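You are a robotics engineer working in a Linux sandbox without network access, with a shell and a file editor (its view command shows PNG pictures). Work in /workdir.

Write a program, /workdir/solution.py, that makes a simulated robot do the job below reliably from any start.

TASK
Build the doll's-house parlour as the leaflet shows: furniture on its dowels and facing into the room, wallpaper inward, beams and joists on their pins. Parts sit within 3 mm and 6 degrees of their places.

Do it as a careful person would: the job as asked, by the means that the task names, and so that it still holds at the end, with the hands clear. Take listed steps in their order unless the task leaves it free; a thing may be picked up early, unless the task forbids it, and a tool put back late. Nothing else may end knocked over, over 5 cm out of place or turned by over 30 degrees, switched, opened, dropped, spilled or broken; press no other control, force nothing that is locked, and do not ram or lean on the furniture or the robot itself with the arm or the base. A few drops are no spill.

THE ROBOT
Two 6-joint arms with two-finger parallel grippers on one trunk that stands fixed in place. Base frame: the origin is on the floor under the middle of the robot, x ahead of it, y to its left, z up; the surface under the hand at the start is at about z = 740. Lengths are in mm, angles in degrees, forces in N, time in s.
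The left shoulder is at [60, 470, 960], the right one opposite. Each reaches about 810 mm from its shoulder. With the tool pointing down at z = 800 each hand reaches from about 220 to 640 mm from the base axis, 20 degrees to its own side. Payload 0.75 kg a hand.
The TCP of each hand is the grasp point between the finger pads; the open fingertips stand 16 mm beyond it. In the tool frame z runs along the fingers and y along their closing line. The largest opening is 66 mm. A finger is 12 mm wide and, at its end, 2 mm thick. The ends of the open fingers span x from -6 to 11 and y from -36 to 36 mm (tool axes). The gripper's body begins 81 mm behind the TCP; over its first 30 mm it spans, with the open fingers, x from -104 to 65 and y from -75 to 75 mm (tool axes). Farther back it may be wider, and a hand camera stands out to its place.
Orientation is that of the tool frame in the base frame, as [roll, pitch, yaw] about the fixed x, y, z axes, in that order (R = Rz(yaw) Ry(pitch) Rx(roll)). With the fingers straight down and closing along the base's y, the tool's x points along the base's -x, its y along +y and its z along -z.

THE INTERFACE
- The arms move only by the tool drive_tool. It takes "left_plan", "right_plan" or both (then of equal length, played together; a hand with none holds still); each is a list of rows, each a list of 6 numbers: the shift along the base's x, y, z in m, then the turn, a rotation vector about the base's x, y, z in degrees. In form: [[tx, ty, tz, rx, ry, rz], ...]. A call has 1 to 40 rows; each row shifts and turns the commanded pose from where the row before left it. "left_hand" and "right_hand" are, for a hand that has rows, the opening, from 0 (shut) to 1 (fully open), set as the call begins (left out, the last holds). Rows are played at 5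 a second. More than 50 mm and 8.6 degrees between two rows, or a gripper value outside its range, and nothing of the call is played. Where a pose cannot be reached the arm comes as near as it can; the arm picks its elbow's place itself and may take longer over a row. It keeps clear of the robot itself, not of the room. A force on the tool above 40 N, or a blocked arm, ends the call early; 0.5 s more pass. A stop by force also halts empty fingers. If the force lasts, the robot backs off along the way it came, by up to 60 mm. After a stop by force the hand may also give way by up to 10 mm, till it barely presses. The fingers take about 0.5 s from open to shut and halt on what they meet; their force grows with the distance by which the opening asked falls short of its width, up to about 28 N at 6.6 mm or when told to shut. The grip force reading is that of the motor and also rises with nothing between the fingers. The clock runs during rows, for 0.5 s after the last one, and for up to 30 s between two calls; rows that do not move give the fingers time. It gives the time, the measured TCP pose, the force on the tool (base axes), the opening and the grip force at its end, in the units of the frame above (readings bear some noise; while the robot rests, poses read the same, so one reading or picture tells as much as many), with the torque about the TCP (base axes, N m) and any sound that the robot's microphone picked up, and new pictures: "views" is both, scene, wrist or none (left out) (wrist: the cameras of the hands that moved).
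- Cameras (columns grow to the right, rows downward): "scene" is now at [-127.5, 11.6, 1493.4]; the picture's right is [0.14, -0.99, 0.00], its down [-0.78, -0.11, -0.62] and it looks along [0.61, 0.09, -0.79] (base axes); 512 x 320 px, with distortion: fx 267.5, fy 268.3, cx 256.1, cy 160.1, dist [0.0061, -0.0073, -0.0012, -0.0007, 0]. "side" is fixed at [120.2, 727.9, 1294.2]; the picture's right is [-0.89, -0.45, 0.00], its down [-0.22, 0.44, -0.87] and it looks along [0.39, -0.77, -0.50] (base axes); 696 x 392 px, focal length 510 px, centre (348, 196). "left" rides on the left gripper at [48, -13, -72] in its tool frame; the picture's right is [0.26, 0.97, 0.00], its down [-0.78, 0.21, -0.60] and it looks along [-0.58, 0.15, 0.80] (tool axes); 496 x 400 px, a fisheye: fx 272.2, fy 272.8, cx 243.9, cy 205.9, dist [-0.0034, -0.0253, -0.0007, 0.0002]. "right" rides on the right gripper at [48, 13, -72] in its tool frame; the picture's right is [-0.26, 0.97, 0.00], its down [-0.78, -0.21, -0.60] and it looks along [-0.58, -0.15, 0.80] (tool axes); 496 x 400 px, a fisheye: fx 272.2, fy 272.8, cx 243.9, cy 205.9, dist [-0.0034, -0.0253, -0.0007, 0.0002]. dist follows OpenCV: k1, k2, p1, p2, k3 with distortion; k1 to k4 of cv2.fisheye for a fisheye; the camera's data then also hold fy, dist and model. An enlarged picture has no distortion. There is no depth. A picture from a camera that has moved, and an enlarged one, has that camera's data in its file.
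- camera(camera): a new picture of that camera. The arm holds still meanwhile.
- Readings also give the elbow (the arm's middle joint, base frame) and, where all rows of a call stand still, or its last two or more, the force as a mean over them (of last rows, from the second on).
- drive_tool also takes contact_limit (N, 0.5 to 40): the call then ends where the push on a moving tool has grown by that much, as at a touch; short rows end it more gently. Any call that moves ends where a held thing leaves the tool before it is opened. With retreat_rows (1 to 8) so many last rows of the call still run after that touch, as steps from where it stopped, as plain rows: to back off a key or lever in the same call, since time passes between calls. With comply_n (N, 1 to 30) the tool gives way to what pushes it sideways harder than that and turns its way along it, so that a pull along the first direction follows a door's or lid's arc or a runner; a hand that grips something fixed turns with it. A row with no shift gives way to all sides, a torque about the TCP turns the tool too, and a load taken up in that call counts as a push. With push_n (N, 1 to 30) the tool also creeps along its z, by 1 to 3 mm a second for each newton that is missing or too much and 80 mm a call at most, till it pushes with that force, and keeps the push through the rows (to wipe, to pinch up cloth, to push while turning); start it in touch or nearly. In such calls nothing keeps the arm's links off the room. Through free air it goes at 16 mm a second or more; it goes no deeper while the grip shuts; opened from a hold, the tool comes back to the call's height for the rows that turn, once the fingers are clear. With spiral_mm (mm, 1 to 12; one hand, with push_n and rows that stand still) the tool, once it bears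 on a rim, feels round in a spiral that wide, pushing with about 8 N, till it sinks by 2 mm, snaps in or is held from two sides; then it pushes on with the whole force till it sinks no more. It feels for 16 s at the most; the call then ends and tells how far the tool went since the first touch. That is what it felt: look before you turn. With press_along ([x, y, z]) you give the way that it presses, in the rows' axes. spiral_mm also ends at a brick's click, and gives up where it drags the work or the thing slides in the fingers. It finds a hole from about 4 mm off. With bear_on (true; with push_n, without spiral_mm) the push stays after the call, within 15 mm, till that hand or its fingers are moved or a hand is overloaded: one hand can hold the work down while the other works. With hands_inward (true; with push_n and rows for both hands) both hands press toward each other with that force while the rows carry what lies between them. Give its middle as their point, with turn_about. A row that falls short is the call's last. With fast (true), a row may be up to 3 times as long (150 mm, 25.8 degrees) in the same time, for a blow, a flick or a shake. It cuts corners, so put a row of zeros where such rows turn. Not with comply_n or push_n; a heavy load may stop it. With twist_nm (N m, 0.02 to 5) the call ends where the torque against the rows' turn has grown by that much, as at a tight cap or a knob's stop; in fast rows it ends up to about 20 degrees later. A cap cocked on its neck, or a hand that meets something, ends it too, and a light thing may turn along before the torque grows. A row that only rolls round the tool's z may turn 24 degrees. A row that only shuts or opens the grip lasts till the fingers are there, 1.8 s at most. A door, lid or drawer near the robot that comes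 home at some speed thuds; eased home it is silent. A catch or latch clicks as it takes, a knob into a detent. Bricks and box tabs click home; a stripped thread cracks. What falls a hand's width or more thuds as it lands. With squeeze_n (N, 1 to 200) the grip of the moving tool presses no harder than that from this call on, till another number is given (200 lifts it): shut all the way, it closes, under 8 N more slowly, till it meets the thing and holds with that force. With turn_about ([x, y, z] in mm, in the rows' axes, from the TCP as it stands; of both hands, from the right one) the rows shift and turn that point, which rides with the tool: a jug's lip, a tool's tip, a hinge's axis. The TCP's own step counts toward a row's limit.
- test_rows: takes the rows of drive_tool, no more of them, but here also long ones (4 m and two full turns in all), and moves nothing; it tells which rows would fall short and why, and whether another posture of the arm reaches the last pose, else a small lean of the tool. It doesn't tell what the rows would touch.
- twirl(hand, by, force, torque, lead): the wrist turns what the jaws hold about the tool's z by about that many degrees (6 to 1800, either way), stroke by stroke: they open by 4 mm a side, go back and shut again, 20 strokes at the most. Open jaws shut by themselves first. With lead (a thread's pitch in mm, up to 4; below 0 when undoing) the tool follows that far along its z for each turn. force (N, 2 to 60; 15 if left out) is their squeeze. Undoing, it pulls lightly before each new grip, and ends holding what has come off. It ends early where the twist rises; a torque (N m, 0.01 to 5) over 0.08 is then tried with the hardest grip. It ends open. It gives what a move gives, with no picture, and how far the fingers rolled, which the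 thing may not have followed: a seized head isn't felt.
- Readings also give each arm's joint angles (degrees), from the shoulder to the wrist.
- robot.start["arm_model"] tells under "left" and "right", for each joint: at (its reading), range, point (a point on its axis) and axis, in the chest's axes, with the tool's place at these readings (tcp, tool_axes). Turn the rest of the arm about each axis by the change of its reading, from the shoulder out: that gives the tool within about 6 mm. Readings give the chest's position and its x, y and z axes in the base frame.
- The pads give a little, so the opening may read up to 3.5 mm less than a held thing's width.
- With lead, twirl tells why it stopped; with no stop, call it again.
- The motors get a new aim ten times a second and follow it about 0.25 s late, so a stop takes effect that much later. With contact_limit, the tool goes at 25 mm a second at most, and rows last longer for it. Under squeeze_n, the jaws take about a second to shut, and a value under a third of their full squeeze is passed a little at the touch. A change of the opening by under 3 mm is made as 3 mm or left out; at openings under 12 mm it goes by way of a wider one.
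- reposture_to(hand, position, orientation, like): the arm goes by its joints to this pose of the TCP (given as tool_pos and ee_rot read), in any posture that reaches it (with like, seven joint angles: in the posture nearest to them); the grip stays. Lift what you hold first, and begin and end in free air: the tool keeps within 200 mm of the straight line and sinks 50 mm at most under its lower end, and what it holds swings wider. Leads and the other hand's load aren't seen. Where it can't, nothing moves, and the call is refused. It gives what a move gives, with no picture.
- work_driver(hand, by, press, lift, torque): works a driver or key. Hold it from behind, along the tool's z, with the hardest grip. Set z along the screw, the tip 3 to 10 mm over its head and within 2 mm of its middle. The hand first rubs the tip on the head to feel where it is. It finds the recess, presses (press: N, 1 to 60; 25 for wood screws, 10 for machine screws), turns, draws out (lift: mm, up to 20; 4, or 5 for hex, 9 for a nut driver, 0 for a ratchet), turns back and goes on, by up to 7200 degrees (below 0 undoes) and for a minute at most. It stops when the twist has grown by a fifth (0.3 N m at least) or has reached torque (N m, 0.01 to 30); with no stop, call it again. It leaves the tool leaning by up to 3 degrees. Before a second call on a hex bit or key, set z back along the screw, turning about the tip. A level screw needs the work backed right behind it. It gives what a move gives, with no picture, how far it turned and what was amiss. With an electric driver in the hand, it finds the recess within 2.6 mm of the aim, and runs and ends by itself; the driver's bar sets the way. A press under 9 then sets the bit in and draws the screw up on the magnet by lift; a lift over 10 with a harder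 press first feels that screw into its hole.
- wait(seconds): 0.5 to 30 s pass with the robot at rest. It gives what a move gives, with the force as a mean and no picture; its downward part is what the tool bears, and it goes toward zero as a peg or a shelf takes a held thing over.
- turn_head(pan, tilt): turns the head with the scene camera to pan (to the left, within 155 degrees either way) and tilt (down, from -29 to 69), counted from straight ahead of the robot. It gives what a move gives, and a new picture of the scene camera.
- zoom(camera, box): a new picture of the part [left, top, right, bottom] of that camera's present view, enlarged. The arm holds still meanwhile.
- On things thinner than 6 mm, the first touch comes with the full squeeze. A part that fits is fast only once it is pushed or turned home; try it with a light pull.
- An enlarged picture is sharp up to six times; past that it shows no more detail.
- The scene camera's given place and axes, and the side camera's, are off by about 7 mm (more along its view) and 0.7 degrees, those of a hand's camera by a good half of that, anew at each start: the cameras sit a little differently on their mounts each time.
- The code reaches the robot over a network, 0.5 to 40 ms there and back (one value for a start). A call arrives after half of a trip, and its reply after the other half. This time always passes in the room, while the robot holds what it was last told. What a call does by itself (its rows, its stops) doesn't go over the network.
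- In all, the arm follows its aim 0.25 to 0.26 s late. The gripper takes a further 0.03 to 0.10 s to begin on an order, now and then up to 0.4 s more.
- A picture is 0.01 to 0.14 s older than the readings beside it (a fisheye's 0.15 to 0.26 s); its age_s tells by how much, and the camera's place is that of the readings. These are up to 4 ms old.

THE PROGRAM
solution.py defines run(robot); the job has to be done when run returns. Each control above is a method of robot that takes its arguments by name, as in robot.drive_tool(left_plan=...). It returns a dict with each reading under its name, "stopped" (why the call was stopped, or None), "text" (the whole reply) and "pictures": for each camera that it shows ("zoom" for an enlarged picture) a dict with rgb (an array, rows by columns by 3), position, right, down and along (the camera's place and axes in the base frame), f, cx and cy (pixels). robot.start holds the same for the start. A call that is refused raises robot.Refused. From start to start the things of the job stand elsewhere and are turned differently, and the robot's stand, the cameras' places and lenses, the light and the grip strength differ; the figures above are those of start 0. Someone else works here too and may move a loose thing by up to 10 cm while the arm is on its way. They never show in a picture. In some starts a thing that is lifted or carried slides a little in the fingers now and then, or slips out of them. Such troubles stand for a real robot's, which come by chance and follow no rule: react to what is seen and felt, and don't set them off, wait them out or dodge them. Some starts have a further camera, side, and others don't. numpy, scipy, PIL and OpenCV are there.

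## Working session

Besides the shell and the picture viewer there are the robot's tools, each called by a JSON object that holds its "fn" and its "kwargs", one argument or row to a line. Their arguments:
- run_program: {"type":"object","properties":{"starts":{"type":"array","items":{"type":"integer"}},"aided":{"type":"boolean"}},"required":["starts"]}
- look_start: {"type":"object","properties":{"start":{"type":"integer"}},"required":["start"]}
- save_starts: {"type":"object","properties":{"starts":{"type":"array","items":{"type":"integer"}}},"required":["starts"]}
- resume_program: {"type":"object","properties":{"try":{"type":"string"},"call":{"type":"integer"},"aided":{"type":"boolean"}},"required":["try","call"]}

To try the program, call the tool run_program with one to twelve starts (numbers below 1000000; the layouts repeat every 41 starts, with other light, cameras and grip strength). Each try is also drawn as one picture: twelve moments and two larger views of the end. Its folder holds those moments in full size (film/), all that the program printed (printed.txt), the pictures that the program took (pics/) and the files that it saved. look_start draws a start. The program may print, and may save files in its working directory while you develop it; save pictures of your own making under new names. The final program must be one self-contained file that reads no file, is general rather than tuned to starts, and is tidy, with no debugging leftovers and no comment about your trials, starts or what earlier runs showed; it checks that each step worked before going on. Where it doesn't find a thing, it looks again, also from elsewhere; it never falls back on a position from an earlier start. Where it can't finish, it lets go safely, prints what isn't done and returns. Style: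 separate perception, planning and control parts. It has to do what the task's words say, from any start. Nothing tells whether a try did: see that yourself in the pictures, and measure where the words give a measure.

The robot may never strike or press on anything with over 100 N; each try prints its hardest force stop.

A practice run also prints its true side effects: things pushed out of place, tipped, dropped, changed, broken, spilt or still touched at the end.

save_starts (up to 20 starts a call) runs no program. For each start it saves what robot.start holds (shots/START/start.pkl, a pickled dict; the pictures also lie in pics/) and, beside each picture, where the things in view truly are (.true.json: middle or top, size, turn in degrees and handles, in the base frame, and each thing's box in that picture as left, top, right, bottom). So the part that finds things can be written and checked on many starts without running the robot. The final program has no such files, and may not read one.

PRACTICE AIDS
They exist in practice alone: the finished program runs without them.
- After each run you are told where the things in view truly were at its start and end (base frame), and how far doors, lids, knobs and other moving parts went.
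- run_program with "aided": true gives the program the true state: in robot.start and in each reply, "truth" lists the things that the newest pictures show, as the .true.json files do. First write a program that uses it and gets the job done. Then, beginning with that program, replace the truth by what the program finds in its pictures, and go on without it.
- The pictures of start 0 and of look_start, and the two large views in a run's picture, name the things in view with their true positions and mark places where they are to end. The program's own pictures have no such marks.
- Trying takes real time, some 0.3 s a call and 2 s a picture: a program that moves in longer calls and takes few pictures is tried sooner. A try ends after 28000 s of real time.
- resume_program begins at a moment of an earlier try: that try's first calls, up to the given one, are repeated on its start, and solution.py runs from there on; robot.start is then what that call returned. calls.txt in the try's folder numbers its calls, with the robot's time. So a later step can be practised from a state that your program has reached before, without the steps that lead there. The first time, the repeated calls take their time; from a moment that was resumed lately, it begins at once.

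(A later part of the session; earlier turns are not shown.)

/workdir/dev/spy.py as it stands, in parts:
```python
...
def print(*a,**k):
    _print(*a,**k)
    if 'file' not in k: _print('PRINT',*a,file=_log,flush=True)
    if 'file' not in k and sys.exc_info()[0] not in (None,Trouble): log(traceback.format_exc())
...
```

{"fn": "run_program", "kwargs": {
  "starts": [39,500,1234,2718,3141,4004,5555,6060,7777,8128,9001,9999],
  "aided": false
}}

```text
start 39: the program ran to its end; ended at 1430 s after 790 calls; force stops 0; side effects: none; picture: runs/051_start39/film.png
truly, at the start (base frame, mm): model fireplace middle [339.0, -164.0, 776.0], turned 62.0 degrees; model dresser middle [402.0, -407.0, 779.0], turned -129.0 degrees; model longcase clock middle [418.0, -332.0, 792.0], turned -90.0 degrees; round model table middle [637.0, -82.0, 766.0], turned -73.0 degrees; model armchair middle [373.0, -317.0, 772.0], turned 127.0 degrees; slotted corner post middle [365.0, 370.0, 819.0], turned -90.0 degrees; slotted corner post middle [365.0, 318.0, 819.0], turned -90.0 degrees; slotted corner post middle [365.0, 266.0, 819.0], turned -90.0 degrees; slotted corner post middle [365.0, 214.0, 819.0], turned -90.0 degrees; long wall panel middle [606.0, 292.0, 804.0], turned -90.0 degrees; window wall panel middle [537.0, 292.0, 804.0], turned -90.0 degrees; door wall panel middle [463.0, 292.0, 804.0], turned -90.0 degrees; long ceiling beam middle [612.0, -255.0, 767.0], turned -90.0 degrees; pale ceiling joist middle [516.0, -256.0, 762.0], turned -90.0 degrees; long ceiling beam middle [564.0, -255.0, 767.0], turned -90.0 degrees; pale ceiling joist middle [473.0, -255.0, 762.0], turned -90.0 degrees
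truly, at the end (base frame, mm): model fireplace middle [561.0, 20.0, 794.0], turned -89.0 degrees; model dresser middle [561.0, 81.0, 807.0], turned -90.0 degrees; model longcase clock middle [561.0, -43.0, 810.0], turned -90.0 degrees; round model table middle [491.0, 52.0, 784.0], turned -89.0 degrees; model armchair middle [495.0, -22.0, 790.0], turned -125.0 degrees; slotted corner post middle [574.0, -81.0, 823.0], turned -90.0 degrees; slotted corner post middle [444.0, 121.0, 823.0], turned 180.0 degrees; slotted corner post middle [443.0, -80.0, 823.0], turned 90.0 degrees; slotted corner post middle [574.0, 120.0, 823.0], turned 90.0 degrees; long wall panel middle [573.0, 20.0, 822.0], turned -90.0 degrees; window wall panel middle [509.0, 121.0, 822.0], turned 0.0 degrees; door wall panel middle [508.0, -80.0, 822.0], turned 180.0 degrees; long ceiling beam middle [444.0, 20.0, 887.0], turned -90.0 degrees; pale ceiling joist middle [509.0, -16.0, 892.0], turned 180.0 degrees; long ceiling beam middle [574.0, 20.0, 887.0], turned -90.0 degrees; pale ceiling joist middle [509.0, 56.0, 892.0], turned 0.0 degrees
The parlour is built.

start 500: the program ran to its end; ended at 1573 s after 839 calls; force stops 0; side effects: none; picture: runs/051_start500/film.png
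truly, at the start (base frame, mm): model fireplace middle [309.0, -52.0, 776.0], turned -136.0 degrees; model dresser middle [304.0, -440.0, 763.0], turned -88.0 degrees; model longcase clock middle [368.0, -332.0, 792.0], turned -90.0 degrees; round model table middle [283.0, -196.0, 766.0], turned 45.0 degrees; model armchair middle [369.0, -410.0, 762.0], turned 131.0 degrees; slotted corner post middle [315.0, 370.0, 819.0], turned -90.0 degrees; slotted corner post middle [315.0, 318.0, 819.0], turned -90.0 degrees; slotted corner post middle [315.0, 266.0, 819.0], turned -90.0 degrees; slotted corner post middle [315.0, 214.0, 819.0], turned -90.0 degrees; long wall panel middle [556.0, 292.0, 804.0], turned -90.0 degrees; window wall panel middle [487.0, 292.0, 804.0], turned -90.0 degrees; door wall panel middle [413.0, 292.0, 804.0], turned -90.0 degrees; long ceiling beam middle [562.0, -255.0, 767.0], turned -90.0 degrees; pale ceiling joist middle [466.0, -256.0, 762.0], turned -90.0 degrees; long ceiling beam middle [514.0, -255.0, 767.0], turned -90.0 degrees; pale ceiling joist middle [423.0, -255.0, 762.0], turned -90.0 degrees
truly, at the end (base frame, mm): model fireplace middle [511.0, 20.0, 794.0], turned -90.0 degrees; model dresser middle [511.0, 80.0, 807.0], turned -90.0 degrees; model longcase clock middle [512.0, -44.0, 810.0], turned -90.0 degrees; round model table middle [441.0, 52.0, 784.0], turned 172.0 degrees; model armchair middle [445.0, -22.0, 790.0], turned -125.0 degrees; slotted corner post middle [394.0, 120.0, 823.0], turned -90.0 degrees; slotted corner post middle [394.0, -80.0, 823.0], turned 90.0 degrees; slotted corner post middle [524.0, -80.0, 823.0], turned 90.0 degrees; slotted corner post middle [524.0, 120.0, 823.0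], turned 90.0 degrees; long wall panel middle [524.0, 20.0, 822.0], turned -90.0 degrees; window wall panel middle [460.0, 120.0, 822.0], turned 0.0 degrees; door wall panel middle [460.0, -80.0, 822.0], turned -180.0 degrees; long ceiling beam middle [394.0, 20.0, 887.0], turned -90.0 degrees; pale ceiling joist middle [460.0, -16.0, 893.0], turned -180.0 degrees; long ceiling beam middle [524.0, 20.0, 888.0], turned -90.0 degrees; pale ceiling joist middle [459.0, 56.0, 893.0], turned 0.0 degrees
At the fireplace: stopped in row 1 (left hand): the held thing left the tool; the commanded pose is now the measured one
At the fireplace: stopped in row 5 (left hand): the held thing left the tool; the commanded pose is now the measured one
At the fireplace: the fireplace has shifted in the fingers
The parlour is built.

start 1234: the program ran to its end; ended at 1694 s after 917 calls; force stops 0; side effects: none; picture: runs/051_start1234/film.png
truly, at the start (base frame, mm): model fireplace middle [381.0, -15.0, 776.0], turned -85.0 degrees; model dresser middle [477.0, -230.0, 789.0], turned -84.0 degrees; model longcase clock middle [468.0, -332.0, 792.0], turned -90.0 degrees; round model table middle [409.0, -112.0, 766.0], turned 142.0 degrees; model armchair middle [471.0, -411.0, 762.0], turned 62.0 degrees; slotted corner post middle [415.0, 370.0, 819.0], turned -90.0 degrees; slotted corner post middle [415.0, 318.0, 819.0], turned -90.0 degrees; slotted corner post middle [415.0, 266.0, 819.0], turned -90.0 degrees; slotted corner post middle [415.0, 214.0, 819.0], turned -90.0 degrees; long wall panel middle [656.0, 292.0, 804.0], turned -90.0 degrees; window wall panel middle [587.0, 292.0, 804.0], turned -90.0 degrees; door wall panel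 middle [513.0, 292.0, 804.0], turned -90.0 degrees; long ceiling beam middle [662.0, -255.0, 767.0], turned -90.0 degrees; pale ceiling joist middle [566.0, -256.0, 762.0], turned -90.0 degrees; long ceiling beam middle [614.0, -255.0, 767.0], turned -90.0 degrees; pale ceiling joist middle [523.0, -255.0, 762.0], turned -90.0 degrees
truly, at the end (base frame, mm): model fireplace middle [611.0, 20.0, 794.0], turned -89.0 degrees; model dresser middle [611.0, 81.0, 807.0], turned -90.0 degrees; model longcase clock middle [612.0, -43.0, 810.0], turned -91.0 degrees; round model table middle [541.0, 52.0, 784.0], turned -136.0 degrees; model armchair middle [545.0, -22.0, 790.0], turned -125.0 degrees; slotted corner post middle [494.0, 120.0, 823.0], turned -88.0 degrees; slotted corner post middle [493.0, -80.0, 823.0], turned 90.0 degrees; slotted corner post middle [624.0, -80.0, 823.0], turned 90.0 degrees; slotted corner post middle [624.0, 120.0, 823.0], turned 90.0 degrees; long wall panel middle [623.0, 20.0, 822.0], turned -90.0 degrees; window wall panel middle [558.0, 120.0, 822.0], turned 0.0 degrees; door wall panel middle [558.0, -80.0, 822.0], turned 180.0 degrees; long ceiling beam middle [624.0, 20.0, 887.0], turned -90.0 degrees; pale ceiling joist middle [559.0, -16.0, 892.0], turned 180.0 degrees; long ceiling beam middle [494.0, 20.0, 887.0], turned -90.0 degrees; pale ceiling joist middle [559.0, 56.0, 892.0], turned 0.0 degrees
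At the fireplace: the fireplace lies otherwise than was thought
At the fireplace: the fireplace lies otherwise than was thought
At the long wall: the long wall lies otherwise than was thought
At the door wall: the door wall lies otherwise than was thought
The parlour is built.

start 2718: the program ran to its end; ended at 1672 s after 865 calls; force stops 0; side effects: none; picture: runs/051_start2718/film.png
truly, at the start (base frame, mm): model fireplace middle [434.0, -155.0, 776.0], turned 19.0 degrees; model dresser middle [479.0, -277.0, 789.0], turned 21.0 degrees; model longcase clock middle [468.0, -332.0, 792.0], turned -90.0 degrees; round model table middle [405.0, -94.0, 766.0], turned -110.0 degrees; model armchair middle [385.0, -401.0, 767.0], turned -72.0 degrees; slotted corner post middle [415.0, 370.0, 819.0], turned -90.0 degrees; slotted corner post middle [415.0, 318.0, 819.0], turned -90.0 degrees; slotted corner post middle [415.0, 266.0, 819.0], turned -90.0 degrees; slotted corner post middle [415.0, 214.0, 819.0], turned -90.0 degrees; long wall panel middle [656.0, 292.0, 804.0], turned -90.0 degrees; window wall panel middle [587.0, 292.0, 804.0], turned -90.0 degrees; door wall panel middle [513.0, 292.0, 804.0], turned -90.0 degrees; long ceiling beam middle [662.0, -255.0, 767.0], turned -90.0 degrees; pale ceiling joist middle [566.0, -256.0, 762.0], turned -90.0 degrees; long ceiling beam middle [614.0, -255.0, 767.0], turned -90.0 degrees; pale ceiling joist middle [523.0, -255.0, 762.0], turned -90.0 degrees
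truly, at the end (base frame, mm): model fireplace middle [610.0, 20.0, 794.0], turned -90.0 degrees; model dresser middle [610.0, 81.0, 807.0], turned -90.0 degrees; model longcase clock middle [612.0, -43.0, 810.0], turned -90.0 degrees; round model table middle [541.0, 52.0, 784.0], turned -107.0 degrees; model armchair middle [544.0, -22.0, 790.0], turned -125.0 degrees; slotted corner post middle [624.0, -80.0, 823.0], turned -90.0 degrees; slotted corner post middle [493.0, 120.0, 823.0], turned -180.0 degrees; slotted corner post middle [493.0, -80.0, 823.0], turned 90.0 degrees; slotted corner post middle [623.0, 120.0, 823.0], turned 90.0 degrees; long wall panel middle [623.0, 21.0, 822.0], turned -90.0 degrees; window wall panel middle [558.0, 120.0, 822.0], turned 0.0 degrees; door wall panel middle [558.0, -80.0, 822.0], turned 180.0 degrees; long ceiling beam middle [624.0, 20.0, 887.0], turned -90.0 degrees; pale ceiling joist middle [559.0, 56.0, 892.0], turned 0.0 degrees; long ceiling beam middle [494.0, 20.0, 887.0], turned -90.0 degrees; pale ceiling joist middle [559.0, -16.0, 892.0], turned -180.0 degrees
At the armchair: the armchair has been moved
At the armchair: the armchair has been moved
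At the armchair: the armchair has been moved
At the armchair: the armchair is not where it was
At the long wall: the long wall lies otherwise than was thought
The parlour is built.

start 3141: the program ran to its end; ended at 1542 s after 862 calls; force stops 0; side effects: none; picture: runs/051_start3141/film.png
truly, at the start (base frame, mm): model fireplace middle [417.0, -100.0, 776.0], turned -110.0 degrees; model dresser middle [382.0, -537.0, 749.0], turned 174.0 degrees; model longcase clock middle [468.0, -432.0, 792.0], turned -90.0 degrees; round model table middle [435.0, -266.0, 766.0], turned 34.0 degrees; model armchair middle [501.0, -495.0, 768.0], turned 52.0 degrees; slotted corner post middle [415.0, 270.0, 819.0], turned -90.0 degrees; slotted corner post middle [415.0, 218.0, 819.0], turned -90.0 degrees; slotted corner post middle [415.0, 166.0, 819.0], turned -90.0 degrees; slotted corner post middle [415.0, 114.0, 819.0], turned -90.0 degrees; long wall panel middle [656.0, 192.0, 804.0], turned -90.0 degrees; window wall panel middle [587.0, 192.0, 804.0], turned -90.0 degrees; door wall panel middle [513.0, 192.0, 804.0], turned -90.0 degrees; long ceiling beam middle [662.0, -355.0, 767.0], turned -90.0 degrees; pale ceiling joist middle [566.0, -356.0, 762.0], turned -90.0 degrees; long ceiling beam middle [614.0, -355.0, 767.0], turned -90.0 degrees; pale ceiling joist middle [523.0, -355.0, 762.0], turned -90.0 degrees
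truly, at the end (base frame, mm): model fireplace middle [611.0, -80.0, 794.0], turned -90.0 degrees; model dresser middle [612.0, -18.0, 807.0], turned -90.0 degrees; model longcase clock middle [612.0, -142.0, 810.0], turned -90.0 degrees; round model table middle [542.0, -47.0, 784.0], turned 131.0 degrees; model armchair middle [545.0, -121.0, 790.0], turned -125.0 degrees; slotted corner post middle [496.0, 22.0, 823.0], turned -91.0 degrees; slotted corner post middle [493.0, -178.0, 823.0], turned 179.0 degrees; slotted corner post middle [624.0, -180.0, 823.0], turned -91.0 degrees; slotted corner post middle [626.0, 21.0, 823.0], turned 179.0 degrees; long wall panel middle [624.0, -80.0, 822.0], turned -91.0 degrees; window wall panel middle [560.0, 21.0, 822.0], turned 0.0 degrees; door wall panel middle [558.0, -179.0, 822.0], turned 179.0 degrees; long ceiling beam middle [624.0, -80.0, 887.0], turned -91.0 degrees; pale ceiling joist middle [560.0, -43.0, 892.0], turned 0.0 degrees; long ceiling beam middle [495.0, -78.0, 887.0], turned -91.0 degrees; pale ceiling joist middle [560.0, -115.0, 892.0], turned 179.0 degrees
At the long wall: the long wall has shifted in the fingers
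The parlour is built.

start 4004: the program ran to its end; ended at 1494 s after 803 calls; force stops 0; side effects: none; picture: runs/051_start4004/film.png
truly, at the start (base frame, mm): model fireplace middle [331.0, -14.0, 776.0], turned 10.0 degrees; model dresser middle [406.0, -379.0, 789.0], turned 28.0 degrees; model longcase clock middle [418.0, -332.0, 792.0], turned -90.0 degrees; round model table middle [347.0, -85.0, 766.0], turned 156.0 degrees; model armchair middle [337.0, -404.0, 767.0], turned 52.0 degrees; slotted corner post middle [365.0, 370.0, 819.0], turned -90.0 degrees; slotted corner post middle [365.0, 318.0, 819.0], turned -90.0 degrees; slotted corner post middle [365.0, 266.0, 819.0], turned -90.0 degrees; slotted corner post middle [365.0, 214.0, 819.0], turned -90.0 degrees; long wall panel middle [606.0, 292.0, 804.0], turned -90.0 degrees; window wall panel middle [537.0, 292.0, 804.0], turned -90.0 degrees; door wall panel middle [463.0, 292.0, 804.0], turned -90.0 degrees; long ceiling beam middle [612.0, -255.0, 767.0], turned -90.0 degrees; pale ceiling joist middle [516.0, -256.0, 762.0], turned -90.0 degrees; long ceiling beam middle [564.0, -255.0, 767.0], turned -90.0 degrees; pale ceiling joist middle [473.0, -255.0, 762.0], turned -90.0 degrees
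truly, at the end (base frame, mm): model fireplace middle [561.0, 21.0, 794.0], turned -90.0 degrees; model dresser middle [561.0, 82.0, 807.0], turned -90.0 degrees; model longcase clock middle [563.0, -42.0, 810.0], turned -88.0 degrees; round model table middle [491.0, 53.0, 784.0], turned -129.0 degrees; model armchair middle [496.0, -21.0, 790.0], turned -125.0 degrees; slotted corner post middle [444.0, 121.0, 823.0], turned -90.0 degrees; slotted corner post middle [445.0, -79.0, 823.0], turned 90.0 degrees; slotted corner post middle [575.0, -79.0, 823.0], turned 90.0 degrees; slotted corner post middle [574.0, 122.0, 823.0], turned 90.0 degrees; long wall panel middle [574.0, 22.0, 822.0], turned -90.0 degrees; window wall panel middle [508.0, 121.0, 822.0], turned 0.0 degrees; door wall panel middle [509.0, -80.0, 822.0], turned -180.0 degrees; long ceiling beam middle [444.0, 21.0, 887.0], turned -90.0 degrees; pale ceiling joist middle [509.0, 57.0, 892.0], turned 0.0 degrees; long ceiling beam middle [575.0, 21.0, 887.0], turned -90.0 degrees; pale ceiling joist middle [509.0, -15.0, 892.0], turned -180.0 degrees
The parlour is built.

start 5555: the program ran to its end; ended at 1463 s after 776 calls; force stops 0; side effects: none; picture: runs/051_start5555/film.png
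truly, at the start (base frame, mm): model fireplace middle [345.0, -1.0, 776.0], turned 170.0 degrees; model dresser middle [423.0, -214.0, 789.0], turned -144.0 degrees; model longcase clock middle [418.0, -332.0, 792.0], turned -90.0 degrees; round model table middle [355.0, -165.0, 766.0], turned 170.0 degrees; model armchair middle [364.0, -405.0, 766.0], turned 16.0 degrees; slotted corner post middle [365.0, 370.0, 819.0], turned -90.0 degrees; slotted corner post middle [365.0, 318.0, 819.0], turned -90.0 degrees; slotted corner post middle [365.0, 266.0, 819.0], turned -90.0 degrees; slotted corner post middle [365.0, 214.0, 819.0], turned -90.0 degrees; long wall panel middle [606.0, 292.0, 804.0], turned -90.0 degrees; window wall panel middle [537.0, 292.0, 804.0], turned -90.0 degrees; door wall panel middle [463.0, 292.0, 804.0], turned -90.0 degrees; long ceiling beam middle [612.0, -255.0, 767.0], turned -90.0 degrees; pale ceiling joist middle [516.0, -256.0, 762.0], turned -90.0 degrees; long ceiling beam middle [564.0, -255.0, 767.0], turned -90.0 degrees; pale ceiling joist middle [473.0, -255.0, 762.0], turned -90.0 degrees
truly, at the end (base frame, mm): model fireplace middle [561.0, 20.0, 794.0], turned -90.0 degrees; model dresser middle [561.0, 81.0, 807.0], turned -90.0 degrees; model longcase clock middle [562.0, -43.0, 810.0], turned -90.0 degrees; round model table middle [491.0, 52.0, 784.0], turned 104.0 degrees; model armchair middle [495.0, -21.0, 790.0], turned -125.0 degrees; slotted corner post middle [574.0, -80.0, 823.0], turned -90.0 degrees; slotted corner post middle [444.0, 120.0, 823.0], turned 180.0 degrees; slotted corner post middle [444.0, -80.0, 823.0], turned 90.0 degrees; slotted corner post middle [574.0, 120.0, 823.0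], turned 90.0 degrees; long wall panel middle [573.0, 21.0, 822.0], turned -90.0 degrees; window wall panel middle [509.0, 121.0, 822.0], turned 0.0 degrees; door wall panel middle [509.0, -80.0, 822.0], turned 180.0 degrees; long ceiling beam middle [444.0, 20.0, 887.0], turned -90.0 degrees; pale ceiling joist middle [509.0, 56.0, 892.0], turned 0.0 degrees; long ceiling beam middle [574.0, 20.0, 887.0], turned -90.0 degrees; pale ceiling joist middle [509.0, -15.0, 892.0], turned -180.0 degrees
At the armchair: the armchair is not where it was
The parlour is built.

start 6060: the program ran to its end; ended at 1431 s after 801 calls; force stops 0; side effects: none; picture: runs/051_start6060/film.png
truly, at the start (base frame, mm): model fireplace middle [359.0, -246.0, 776.0], turned -166.0 degrees; model dresser middle [494.0, -424.0, 789.0], turned -10.0 degrees; model longcase clock middle [418.0, -382.0, 792.0], turned -90.0 degrees; round model table middle [352.0, -121.0, 766.0], turned -33.0 degrees; model armchair middle [334.0, -350.0, 772.0], turned -67.0 degrees; slotted corner post middle [365.0, 320.0, 819.0], turned -90.0 degrees; slotted corner post middle [365.0, 268.0, 819.0], turned -90.0 degrees; slotted corner post middle [365.0, 216.0, 819.0], turned -90.0 degrees; slotted corner post middle [365.0, 164.0, 819.0], turned -90.0 degrees; long wall panel middle [606.0, 242.0, 804.0], turned -90.0 degrees; window wall panel middle [537.0, 242.0, 804.0], turned -90.0 degrees; door wall panel middle [463.0, 242.0, 804.0], turned -90.0 degrees; long ceiling beam middle [612.0, -305.0, 767.0], turned -90.0 degrees; pale ceiling joist middle [516.0, -306.0, 762.0], turned -90.0 degrees; long ceiling beam middle [441.0, -473.0, 749.0], turned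 180.0 degrees; pale ceiling joist middle [473.0, -305.0, 762.0], turned -90.0 degrees
truly, at the end (base frame, mm): model fireplace middle [561.0, -29.0, 794.0], turned -90.0 degrees; model dresser middle [561.0, 32.0, 807.0], turned -90.0 degrees; model longcase clock middle [561.0, -93.0, 810.0], turned -90.0 degrees; round model table middle [491.0, 3.0, 784.0], turned 88.0 degrees; model armchair middle [494.0, -71.0, 790.0], turned -125.0 degrees; slotted corner post middle [575.0, 71.0, 823.0], turned -90.0 degrees; slotted corner post middle [444.0, 71.0, 823.0], turned -90.0 degrees; slotted corner post middle [443.0, -129.0, 823.0], turned -90.0 degrees; slotted corner post middle [574.0, -130.0, 823.0], turned -91.0 degrees; long wall panel middle [573.0, -30.0, 822.0], turned -90.0 degrees; window wall panel middle [509.0, 71.0, 822.0], turned 0.0 degrees; door wall panel middle [508.0, -130.0, 822.0], turned 180.0 degrees; long ceiling beam middle [444.0, -29.0, 887.0], turned -90.0 degrees; pale ceiling joist middle [509.0, 7.0, 892.0], turned 180.0 degrees; long ceiling beam middle [574.0, -30.0, 887.0], turned -90.0 degrees; pale ceiling joist middle [508.0, -65.0, 892.0], turned 180.0 degrees
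At the long wall: the fingers missed the long wall
The parlour is built.

start 7777: the program ran to its end; ended at 1435 s after 818 calls; force stops 0; side effects: none; picture: runs/051_start7777/film.png
truly, at the start (base frame, mm): model fireplace middle [330.0, -169.0, 776.0], turned 173.0 degrees; model dresser middle [480.0, -475.0, 789.0], turned 151.0 degrees; model longcase clock middle [418.0, -432.0, 792.0], turned -90.0 degrees; round model table middle [362.0, -257.0, 766.0], turned 71.0 degrees; model armchair middle [361.0, -505.0, 762.0], turned -77.0 degrees; slotted corner post middle [365.0, 270.0, 819.0], turned -90.0 degrees; slotted corner post middle [365.0, 218.0, 819.0], turned -90.0 degrees; slotted corner post middle [365.0, 166.0, 819.0], turned -90.0 degrees; slotted corner post middle [365.0, 114.0, 819.0], turned -90.0 degrees; long wall panel middle [606.0, 192.0, 804.0], turned -90.0 degrees; window wall panel middle [537.0, 192.0, 804.0], turned -90.0 degrees; door wall panel middle [463.0, 192.0, 804.0], turned -90.0 degrees; long ceiling beam middle [612.0, -355.0, 767.0], turned -90.0 degrees; pale ceiling joist middle [516.0, -356.0, 762.0], turned -90.0 degrees; long ceiling beam middle [567.0, -322.0, 767.0], turned -93.0 degrees; pale ceiling joist middle [473.0, -355.0, 762.0], turned -90.0 degrees
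truly, at the end (base frame, mm): model fireplace middle [561.0, -78.0, 794.0], turned -90.0 degrees; model dresser middle [562.0, -17.0, 807.0], turned -90.0 degrees; model longcase clock middle [562.0, -141.0, 810.0], turned -91.0 degrees; round model table middle [492.0, -46.0, 784.0], turned 51.0 degrees; model armchair middle [496.0, -120.0, 790.0], turned -125.0 degrees; slotted corner post middle [444.0, 22.0, 823.0], turned -90.0 degrees; slotted corner post middle [444.0, -178.0, 823.0], turned -180.0 degrees; slotted corner post middle [574.0, -178.0, 823.0], turned -90.0 degrees; slotted corner post middle [575.0, 22.0, 823.0], turned 179.0 degrees; long wall panel middle [573.0, -79.0, 822.0], turned -90.0 degrees; window wall panel middle [509.0, 22.0, 822.0], turned 0.0 degrees; door wall panel middle [508.0, -178.0, 822.0], turned 180.0 degrees; long ceiling beam middle [444.0, -78.0, 887.0], turned -90.0 degrees; pale ceiling joist middle [509.0, -42.0, 892.0], turned 180.0 degrees; long ceiling beam middle [574.0, -78.0, 887.0], turned -90.0 degrees; pale ceiling joist middle [509.0, -114.0, 892.0], turned -180.0 degrees
The parlour is built.

start 8128: the program ran to its end; ended at 1555 s after 862 calls; force stops 0; side effects: none; picture: runs/051_start8128/film.png
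truly, at the start (base frame, mm): model fireplace middle [429.0, 7.0, 776.0], turned 147.0 degrees; model dresser middle [458.0, -424.0, 779.0], turned -180.0 degrees; model longcase clock middle [468.0, -332.0, 792.0], turned -90.0 degrees; round model table middle [399.0, -108.0, 766.0], turned 153.0 degrees; model armchair middle [425.0, -318.0, 772.0], turned -116.0 degrees; slotted corner post middle [415.0, 370.0, 819.0], turned -90.0 degrees; slotted corner post middle [415.0, 318.0, 819.0], turned -90.0 degrees; slotted corner post middle [415.0, 266.0, 819.0], turned -90.0 degrees; slotted corner post middle [415.0, 214.0, 819.0], turned -90.0 degrees; long wall panel middle [656.0, 292.0, 804.0], turned -90.0 degrees; window wall panel middle [587.0, 292.0, 804.0], turned -90.0 degrees; door wall panel middle [513.0, 292.0, 804.0], turned -90.0 degrees; long ceiling beam middle [662.0, -255.0, 767.0], turned -90.0 degrees; pale ceiling joist middle [566.0, -256.0, 762.0], turned -90.0 degrees; long ceiling beam middle [614.0, -255.0, 767.0], turned -90.0 degrees; pale ceiling joist middle [524.0, -255.0, 762.0], turned -90.0 degrees
truly, at the end (base frame, mm): model fireplace middle [611.0, 21.0, 794.0], turned -90.0 degrees; model dresser middle [611.0, 81.0, 807.0], turned -90.0 degrees; model longcase clock middle [612.0, -42.0, 810.0], turned -90.0 degrees; round model table middle [542.0, 52.0, 784.0], turned -132.0 degrees; model armchair middle [545.0, -21.0, 790.0], turned -125.0 degrees; slotted corner post middle [624.0, -80.0, 823.0], turned -90.0 degrees; slotted corner post middle [494.0, -79.0, 823.0], turned 90.0 degrees; slotted corner post middle [494.0, 121.0, 823.0], turned 90.0 degrees; slotted corner post middle [625.0, 121.0, 823.0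], turned 90.0 degrees; long wall panel middle [624.0, 21.0, 822.0], turned -90.0 degrees; window wall panel middle [559.0, 121.0, 822.0], turned 0.0 degrees; door wall panel middle [558.0, -79.0, 822.0], turned 180.0 degrees; long ceiling beam middle [494.0, 21.0, 887.0], turned -90.0 degrees; pale ceiling joist middle [559.0, 57.0, 892.0], turned 0.0 degrees; long ceiling beam middle [624.0, 21.0, 887.0], turned -90.0 degrees; pale ceiling joist middle [560.0, -15.0, 892.0], turned 180.0 degrees
At the long wall: the long wall lies otherwise than was thought
The parlour is built.

start 9001: the program ran to its end; ended at 1344 s after 771 calls; force stops 0; side effects: none; picture: runs/051_start9001/film.png
truly, at the start (base frame, mm): model fireplace middle [385.0, -114.0, 776.0], turned -63.0 degrees; model dresser middle [468.0, -355.0, 789.0], turned -90.0 degrees; model longcase clock middle [468.0, -432.0, 792.0], turned -90.0 degrees; round model table middle [382.0, -260.0, 766.0], turned 140.0 degrees; model armchair middle [414.0, -479.0, 772.0], turned -59.0 degrees; slotted corner post middle [415.0, 270.0, 819.0], turned -90.0 degrees; slotted corner post middle [415.0, 218.0, 819.0], turned -90.0 degrees; slotted corner post middle [415.0, 166.0, 819.0], turned -90.0 degrees; slotted corner post middle [415.0, 114.0, 819.0], turned -90.0 degrees; long wall panel middle [656.0, 192.0, 804.0], turned -90.0 degrees; window wall panel middle [587.0, 192.0, 804.0], turned -90.0 degrees; door wall panel middle [513.0, 192.0, 804.0], turned -90.0 degrees; long ceiling beam middle [662.0, -355.0, 767.0], turned -90.0 degrees; pale ceiling joist middle [566.0, -356.0, 762.0], turned -90.0 degrees; long ceiling beam middle [614.0, -355.0, 767.0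], turned -90.0 degrees; pale ceiling joist middle [523.0, -355.0, 762.0], turned -90.0 degrees
truly, at the end (base frame, mm): model fireplace middle [612.0, -81.0, 794.0], turned -90.0 degrees; model dresser middle [613.0, -20.0, 807.0], turned -90.0 degrees; model longcase clock middle [614.0, -144.0, 810.0], turned -90.0 degrees; round model table middle [543.0, -49.0, 784.0], turned -64.0 degrees; model armchair middle [547.0, -123.0, 790.0], turned -125.0 degrees; slotted corner post middle [496.0, 19.0, 823.0], turned -90.0 degrees; slotted corner post middle [495.0, -181.0, 823.0], turned -180.0 degrees; slotted corner post middle [626.0, -181.0, 823.0], turned -90.0 degrees; slotted corner post middle [626.0, 19.0, 823.0], turned 180.0 degrees; long wall panel middle [625.0, -82.0, 822.0], turned -90.0 degrees; window wall panel middle [560.0, 19.0, 822.0], turned 0.0 degrees; door wall panel middle [560.0, -181.0, 822.0], turned 180.0 degrees; long ceiling beam middle [495.0, -81.0, 887.0], turned -90.0 degrees; pale ceiling joist middle [561.0, -45.0, 892.0], turned 0.0 degrees; long ceiling beam middle [626.0, -81.0, 887.0], turned -90.0 degrees; pale ceiling joist middle [560.0, -118.0, 892.0], turned 180.0 degrees
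The parlour is built.

start 9999: the program ran to its end; ended at 1660 s after 927 calls; force stops 0; side effects: none; picture: runs/051_start9999/film.png
truly, at the start (base frame, mm): model fireplace middle [348.0, -197.0, 776.0], turned -132.0 degrees; model dresser middle [379.0, -485.0, 749.0], turned -143.0 degrees; model longcase clock middle [418.0, -382.0, 792.0], turned -90.0 degrees; round model table middle [351.0, -80.0, 766.0], turned -111.0 degrees; model armchair middle [345.0, -310.0, 772.0], turned 8.0 degrees; slotted corner post middle [365.0, 320.0, 819.0], turned -90.0 degrees; slotted corner post middle [365.0, 268.0, 819.0], turned -90.0 degrees; slotted corner post middle [365.0, 216.0, 819.0], turned -90.0 degrees; slotted corner post middle [365.0, 164.0, 819.0], turned -90.0 degrees; long wall panel middle [606.0, 242.0, 804.0], turned -90.0 degrees; window wall panel middle [537.0, 242.0, 804.0], turned -90.0 degrees; door wall panel middle [463.0, 242.0, 804.0], turned -90.0 degrees; long ceiling beam middle [612.0, -305.0, 767.0], turned -90.0 degrees; pale ceiling joist middle [516.0, -306.0, 762.0], turned -90.0 degrees; long ceiling beam middle [564.0, -305.0, 767.0], turned -90.0 degrees; pale ceiling joist middle [473.0, -305.0, 762.0], turned -90.0 degrees
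truly, at the end (base frame, mm): model fireplace middle [561.0, -29.0, 794.0], turned -89.0 degrees; model dresser middle [561.0, 32.0, 807.0], turned -90.0 degrees; model longcase clock middle [562.0, -92.0, 810.0], turned -89.0 degrees; round model table middle [491.0, 3.0, 784.0], turned -57.0 degrees; model armchair middle [495.0, -71.0, 790.0], turned -124.0 degrees; slotted corner post middle [574.0, 71.0, 823.0], turned -90.0 degrees; slotted corner post middle [444.0, 71.0, 823.0], turned -90.0 degrees; slotted corner post middle [444.0, -129.0, 823.0], turned -92.0 degrees; slotted corner post middle [574.0, -129.0, 823.0], turned -90.0 degrees; long wall panel middle [573.0, -30.0, 822.0], turned -90.0 degrees; window wall panel middle [508.0, 72.0, 822.0], turned 0.0 degrees; door wall panel middle [508.0, -129.0, 822.0], turned 180.0 degrees; long ceiling beam middle [444.0, -29.0, 887.0], turned 90.0 degrees; pale ceiling joist middle [509.0, 7.0, 892.0], turned 180.0 degrees; long ceiling beam middle [574.0, -29.0, 887.0], turned -90.0 degrees; pale ceiling joist middle [509.0, -65.0, 892.0], turned 180.0 degrees
At the fireplace: the fireplace lies otherwise than was thought
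At the fireplace: the fireplace has shifted in the fingers
At the fireplace: the fireplace lies otherwise than was thought
At the dresser: the dresser is not where it was
At the clock: the clock is not where it was
The parlour is built.
```

```bash
cd /workdir && cmp solution.py runs/051_start500/solution.py && echo same-file && cat > /tmp/ends2.py <<'E'
import numpy as np
D={
39:((418,-332),[(561,20),(561,81),(561,-43),(491,52),(495,-22)],[(574,-81),(444,121),(443,-80),(574,120)],[(573,20),(509,121),(508,-80)],[(444,20),(574,20)],[(509,-16),(509,56)]),
500:((368,-332),[(511,20),(511,80),(512,-44),(441,52),(445,-22)],[(394,120),(394,-80),(524,-80),(524,120)],[(524,20),(460,120),(460,-80)],[(394,20),(524,20)],[(460,-16),(459,56)]),
1234:((468,-332),[(611,20),(611,81),(612,-43),(541,52),(545,-22)],[(494,120),(493,-80),(624,-80),(624,120)],[(623,20),(558,120),(558,-80)],[(624,20),(494,20)],[(559,-16),(559,56)]),
2718:((468,-332),[(610,20),(610,81),(612,-43),(541,52),(544,-22)],[(624,-80),(493,120),(493,-80),(623,120)],[(623,21),(558,120),(558,-80)],[(624,20),(494,20)],[(559,56),(559,-16)]),
3141:((468,-432),[(611,-80),(612,-18),(612,-142),(542,-47),(545,-121)],[(496,22),(493,-178),(624,-180),(626,21)],[(624,-80),(560,21),(558,-179)],[(624,-80),(495,-78)],[(560,-43),(560,-115)]),
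4004:((418,-332),[(561,21),(561,82),(563,-42),(491,53),(496,-21)],[(444,121),(445,-79),(575,-79),(574,122)],[(574,22),(508,121),(509,-80)],[(444,21),(575,21)],[(509,57),(509,-15)]),
5555:((418,-332),[(561,20),(561,81),(562,-43),(491,52),(495,-21)],[(574,-80),(444,120),(444,-80),(574,120)],[(573,21),(509,121),(509,-80)],[(444,20),(574,20)],[(509,56),(509,-15)]),
6060:((418,-382),[(561,-29),(561,32),(561,-93),(491,3),(494,-71)],[(575,71),(444,71),(443,-129),(574,-130)],[(573,-30),(509,71),(508,-130)],[(444,-29),(574,-30)],[(509,7),(508,-65)]),
7777:((418,-432),[(561,-78),(562,-17),(562,-141),(492,-46),(496,-120)],[(444,22),(444,-178),(574,-178),(575,22)],[(573,-79),(509,22),(508,-178)],[(444,-78),(574,-78)],[(509,-42),(509,-114)]),
8128:((468,-332),[(611,21),(611,81),(612,-42),(542,52),(545,-21)],[(624,-80),(494,-79),(494,121),(625,121)],[(624,21),(559,121),(558,-79)],[(494,21),(624,21)],[(559,57),(560,-15)]),
9001:((468,-432),[(612,-81),(613,-20),(614,-144),(543,-49),(547,-123)],[(496,19),(495,-181),(626,-181),(626,19)],[(625,-82),(560,19),(560,-181)],[(495,-81),(626,-81)],[(561,-45),(560,-118)]),
9999:((418,-382),[(561,-29),(561,32),(562,-92),(491,3),(495,-71)],[(574,71),(444,71),(444,-129),(574,-129)],[(573,-30),(508,72),(508,-129)],[(444,-29),(574,-29)],[(509,7),(509,-65)]),
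}
for s,(c,f,p,w,b,j) in D.items():
    O=np.array(c)+(92,352); C=np.mean(p,0)
    want=[(52,0),(52,61),(53,-63),(-18,32),(-14,-42)]; got=list(f)
    for q in p: want.append((65*np.sign(q[0]-C[0]),100*np.sign(q[1]-C[1]))); got.append(q)
    want+=[(65,0),(0,100),(0,-100)]; got+=w
    for q in b: want.append((65*np.sign(q[0]-C[0]),0)); got.append(q)
    for q in j: want.append((0,36*np.sign(q[1]-C[1]))); got.append(q)
    e=np.array(got)-np.array(want)
    print(s,'floor shift',(C-O).round(1),'worst vs floor %.1f'%np.linalg.norm(e-C,axis=1).max(),'worst vs start %.1f'%np.linalg.norm(e-O,axis=1).max())
E
python3 /tmp/ends2.py; grep -n -i "trial\|start [0-9]\|debug\|todo\|truth\|earlier run" solution.py; head -15 solution.py
python3 - <<'E'
import cv2,numpy as np,glob
ims=[]
for s in [39,500,1234,2718,3141,4004,5555,6060,7777,8128,9001,9999]:
    f=sorted(glob.glob(f'runs/051_start{s}/film/*.png'))[-1]; im=cv2.resize(cv2.imread(f),(512,320)); cv2.putText(im,str(s),(5,20),0,0.7,(0,255,255),2); ims.append(im)
cv2.imwrite('/tmp/ends.png',np.vstack([np.hstack(ims[i:i+3]) for i in range(0,12,3)]))
E
```

```text
same-file
39 floor shift [-1.2  0. ] worst vs floor 1.0 worst vs start 2.0
500 floor shift [-1.  0.] worst vs floor 1.0 worst vs start 1.4
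1234 floor shift [-1.2  0. ] worst vs floor 0.8 worst vs start 2.0
2718 floor shift [-1.8  0. ] worst vs floor 1.0 worst vs start 2.2
3141 floor shift [-0.2  1.2] worst vs floor 1.9 worst vs start 2.8
4004 floor shift [-0.5  1.2] worst vs floor 1.5 worst vs start 2.2
5555 floor shift [-1.  0.] worst vs floor 1.4 worst vs start 2.2
6060 floor shift [-1.   0.8] worst vs floor 1.2 worst vs start 2.2
7777 floor shift [-0.8  2. ] worst vs floor 1.6 worst vs start 2.8
8128 floor shift [-0.8  0.8] worst vs floor 1.3 worst vs start 2.2
9001 floor shift [ 0.8 -1. ] worst vs floor 1.2 worst vs start 2.0
9999 floor shift [-1.  1.] worst vs floor 1.4 worst vs start 2.8
"""Build the doll's-house parlour with two arms.

The file has four parts: geometry and models, perception, planning and control.
Lengths are in mm and angles in degrees; a pose is a 4 x 4 matrix.
"""
import contextlib
import copy
import itertools

import cv2
import numpy as np
from scipy.ndimage import gaussian_filter1d, maximum_filter1d
from scipy.spatial import ConvexHull
from scipy.spatial.transform import Rotation
```

View /workdir/runs/051_start500/film.png

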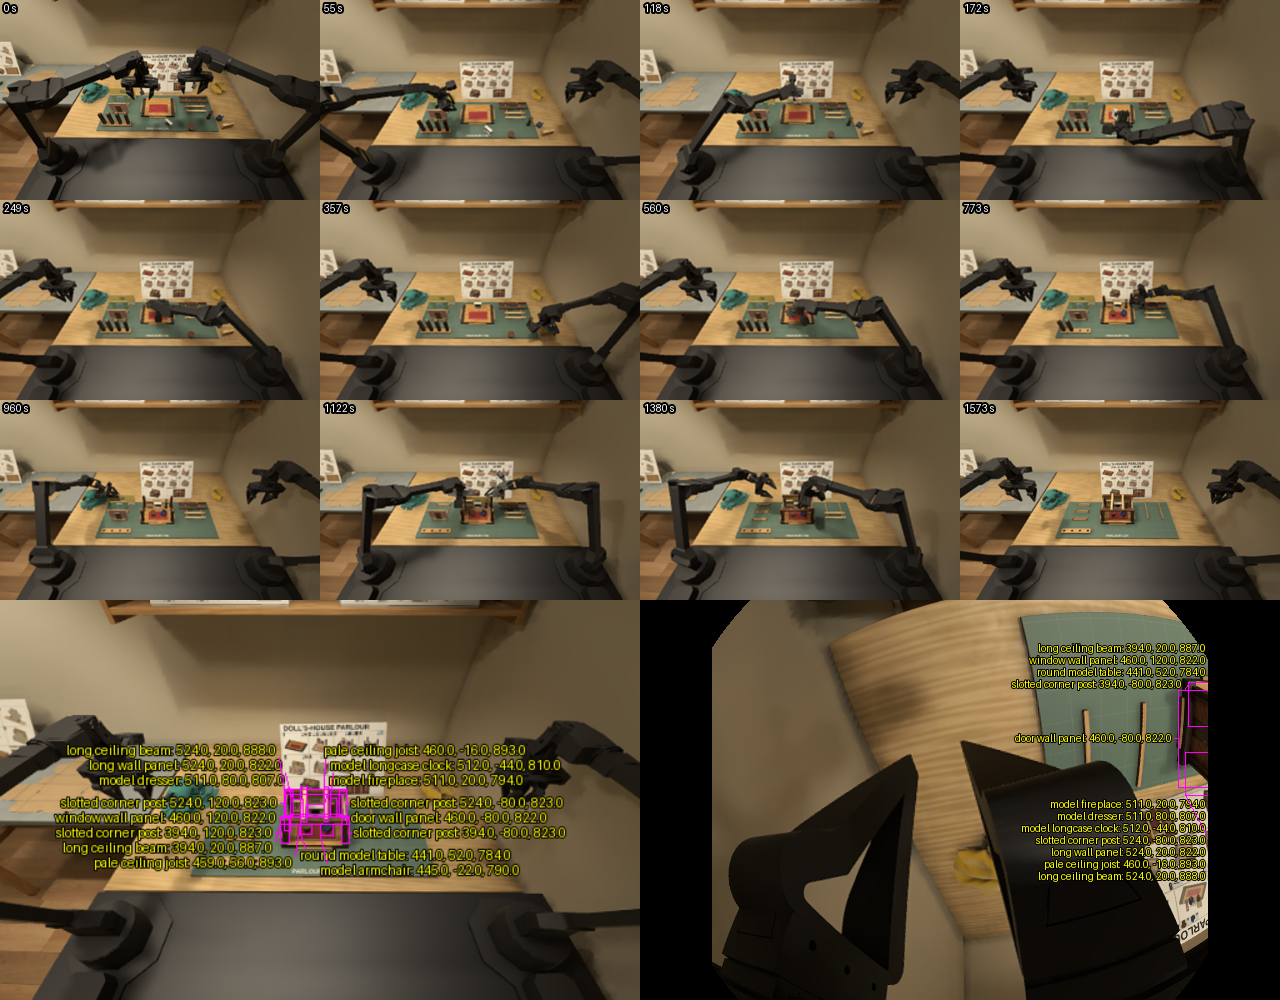

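View /tmp/ends.png

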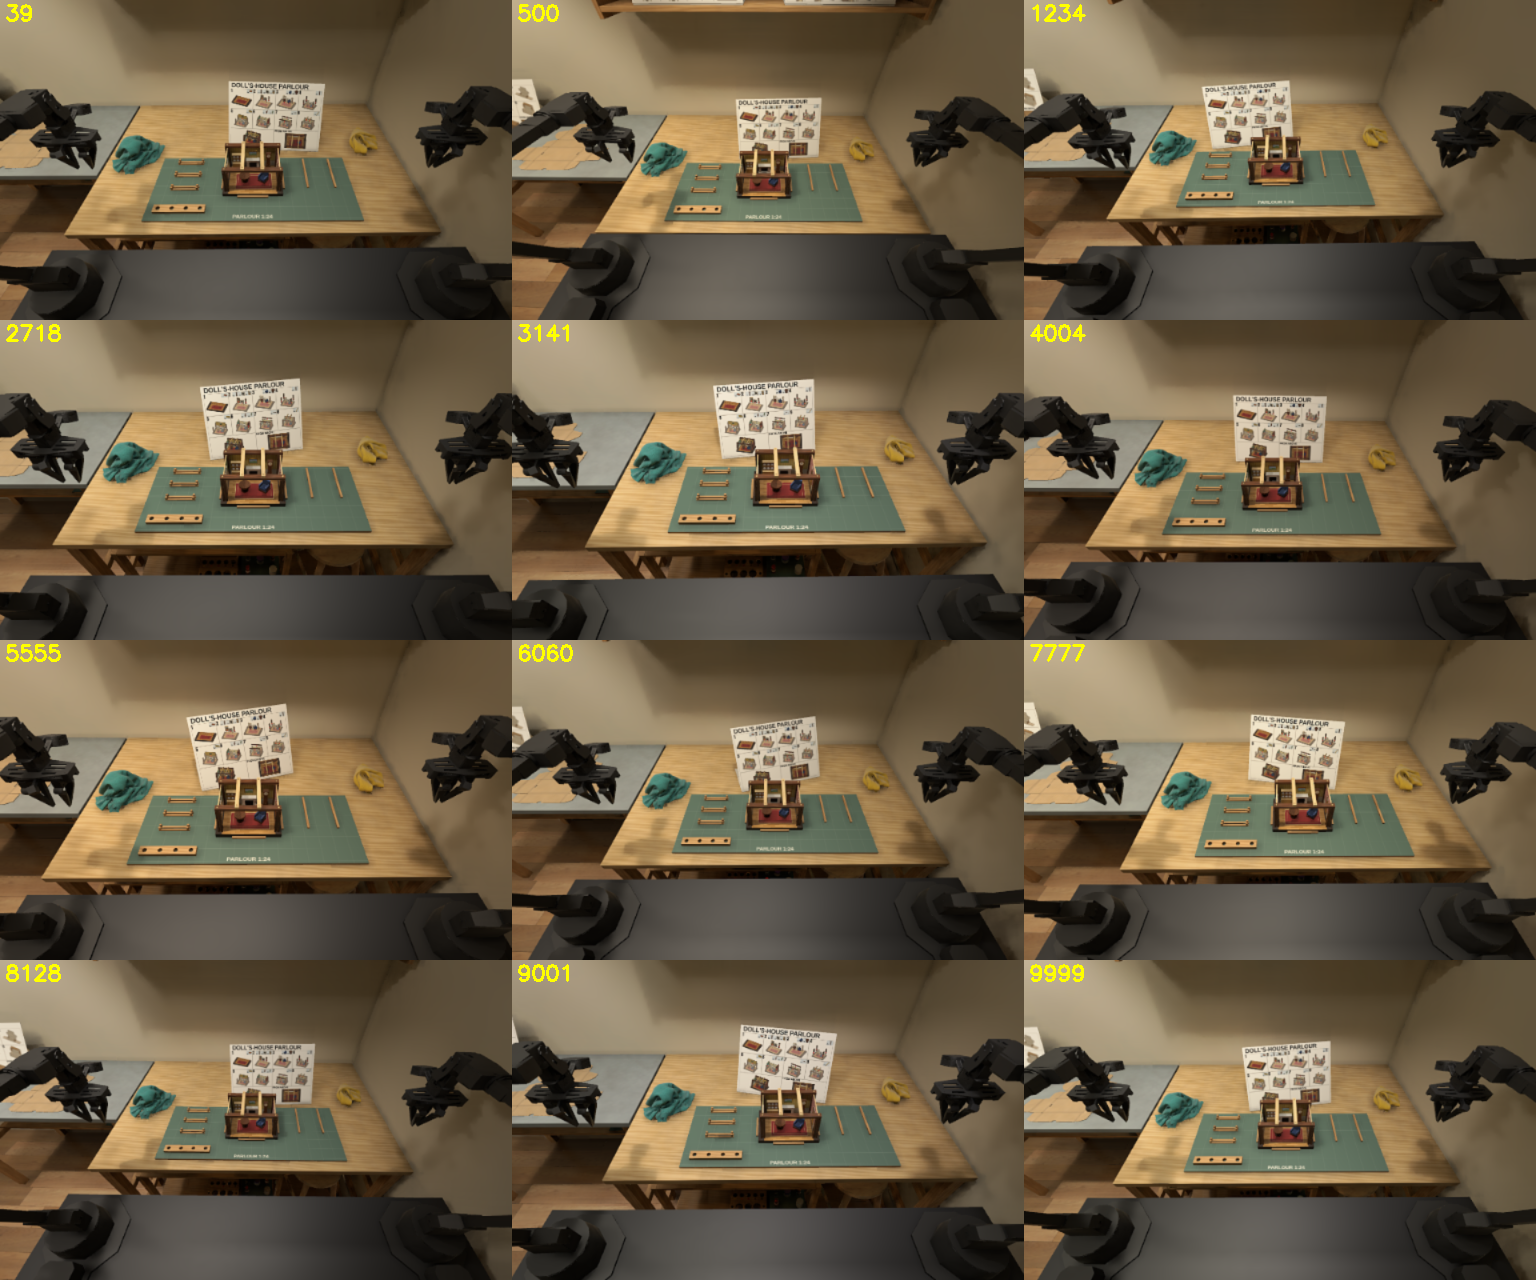

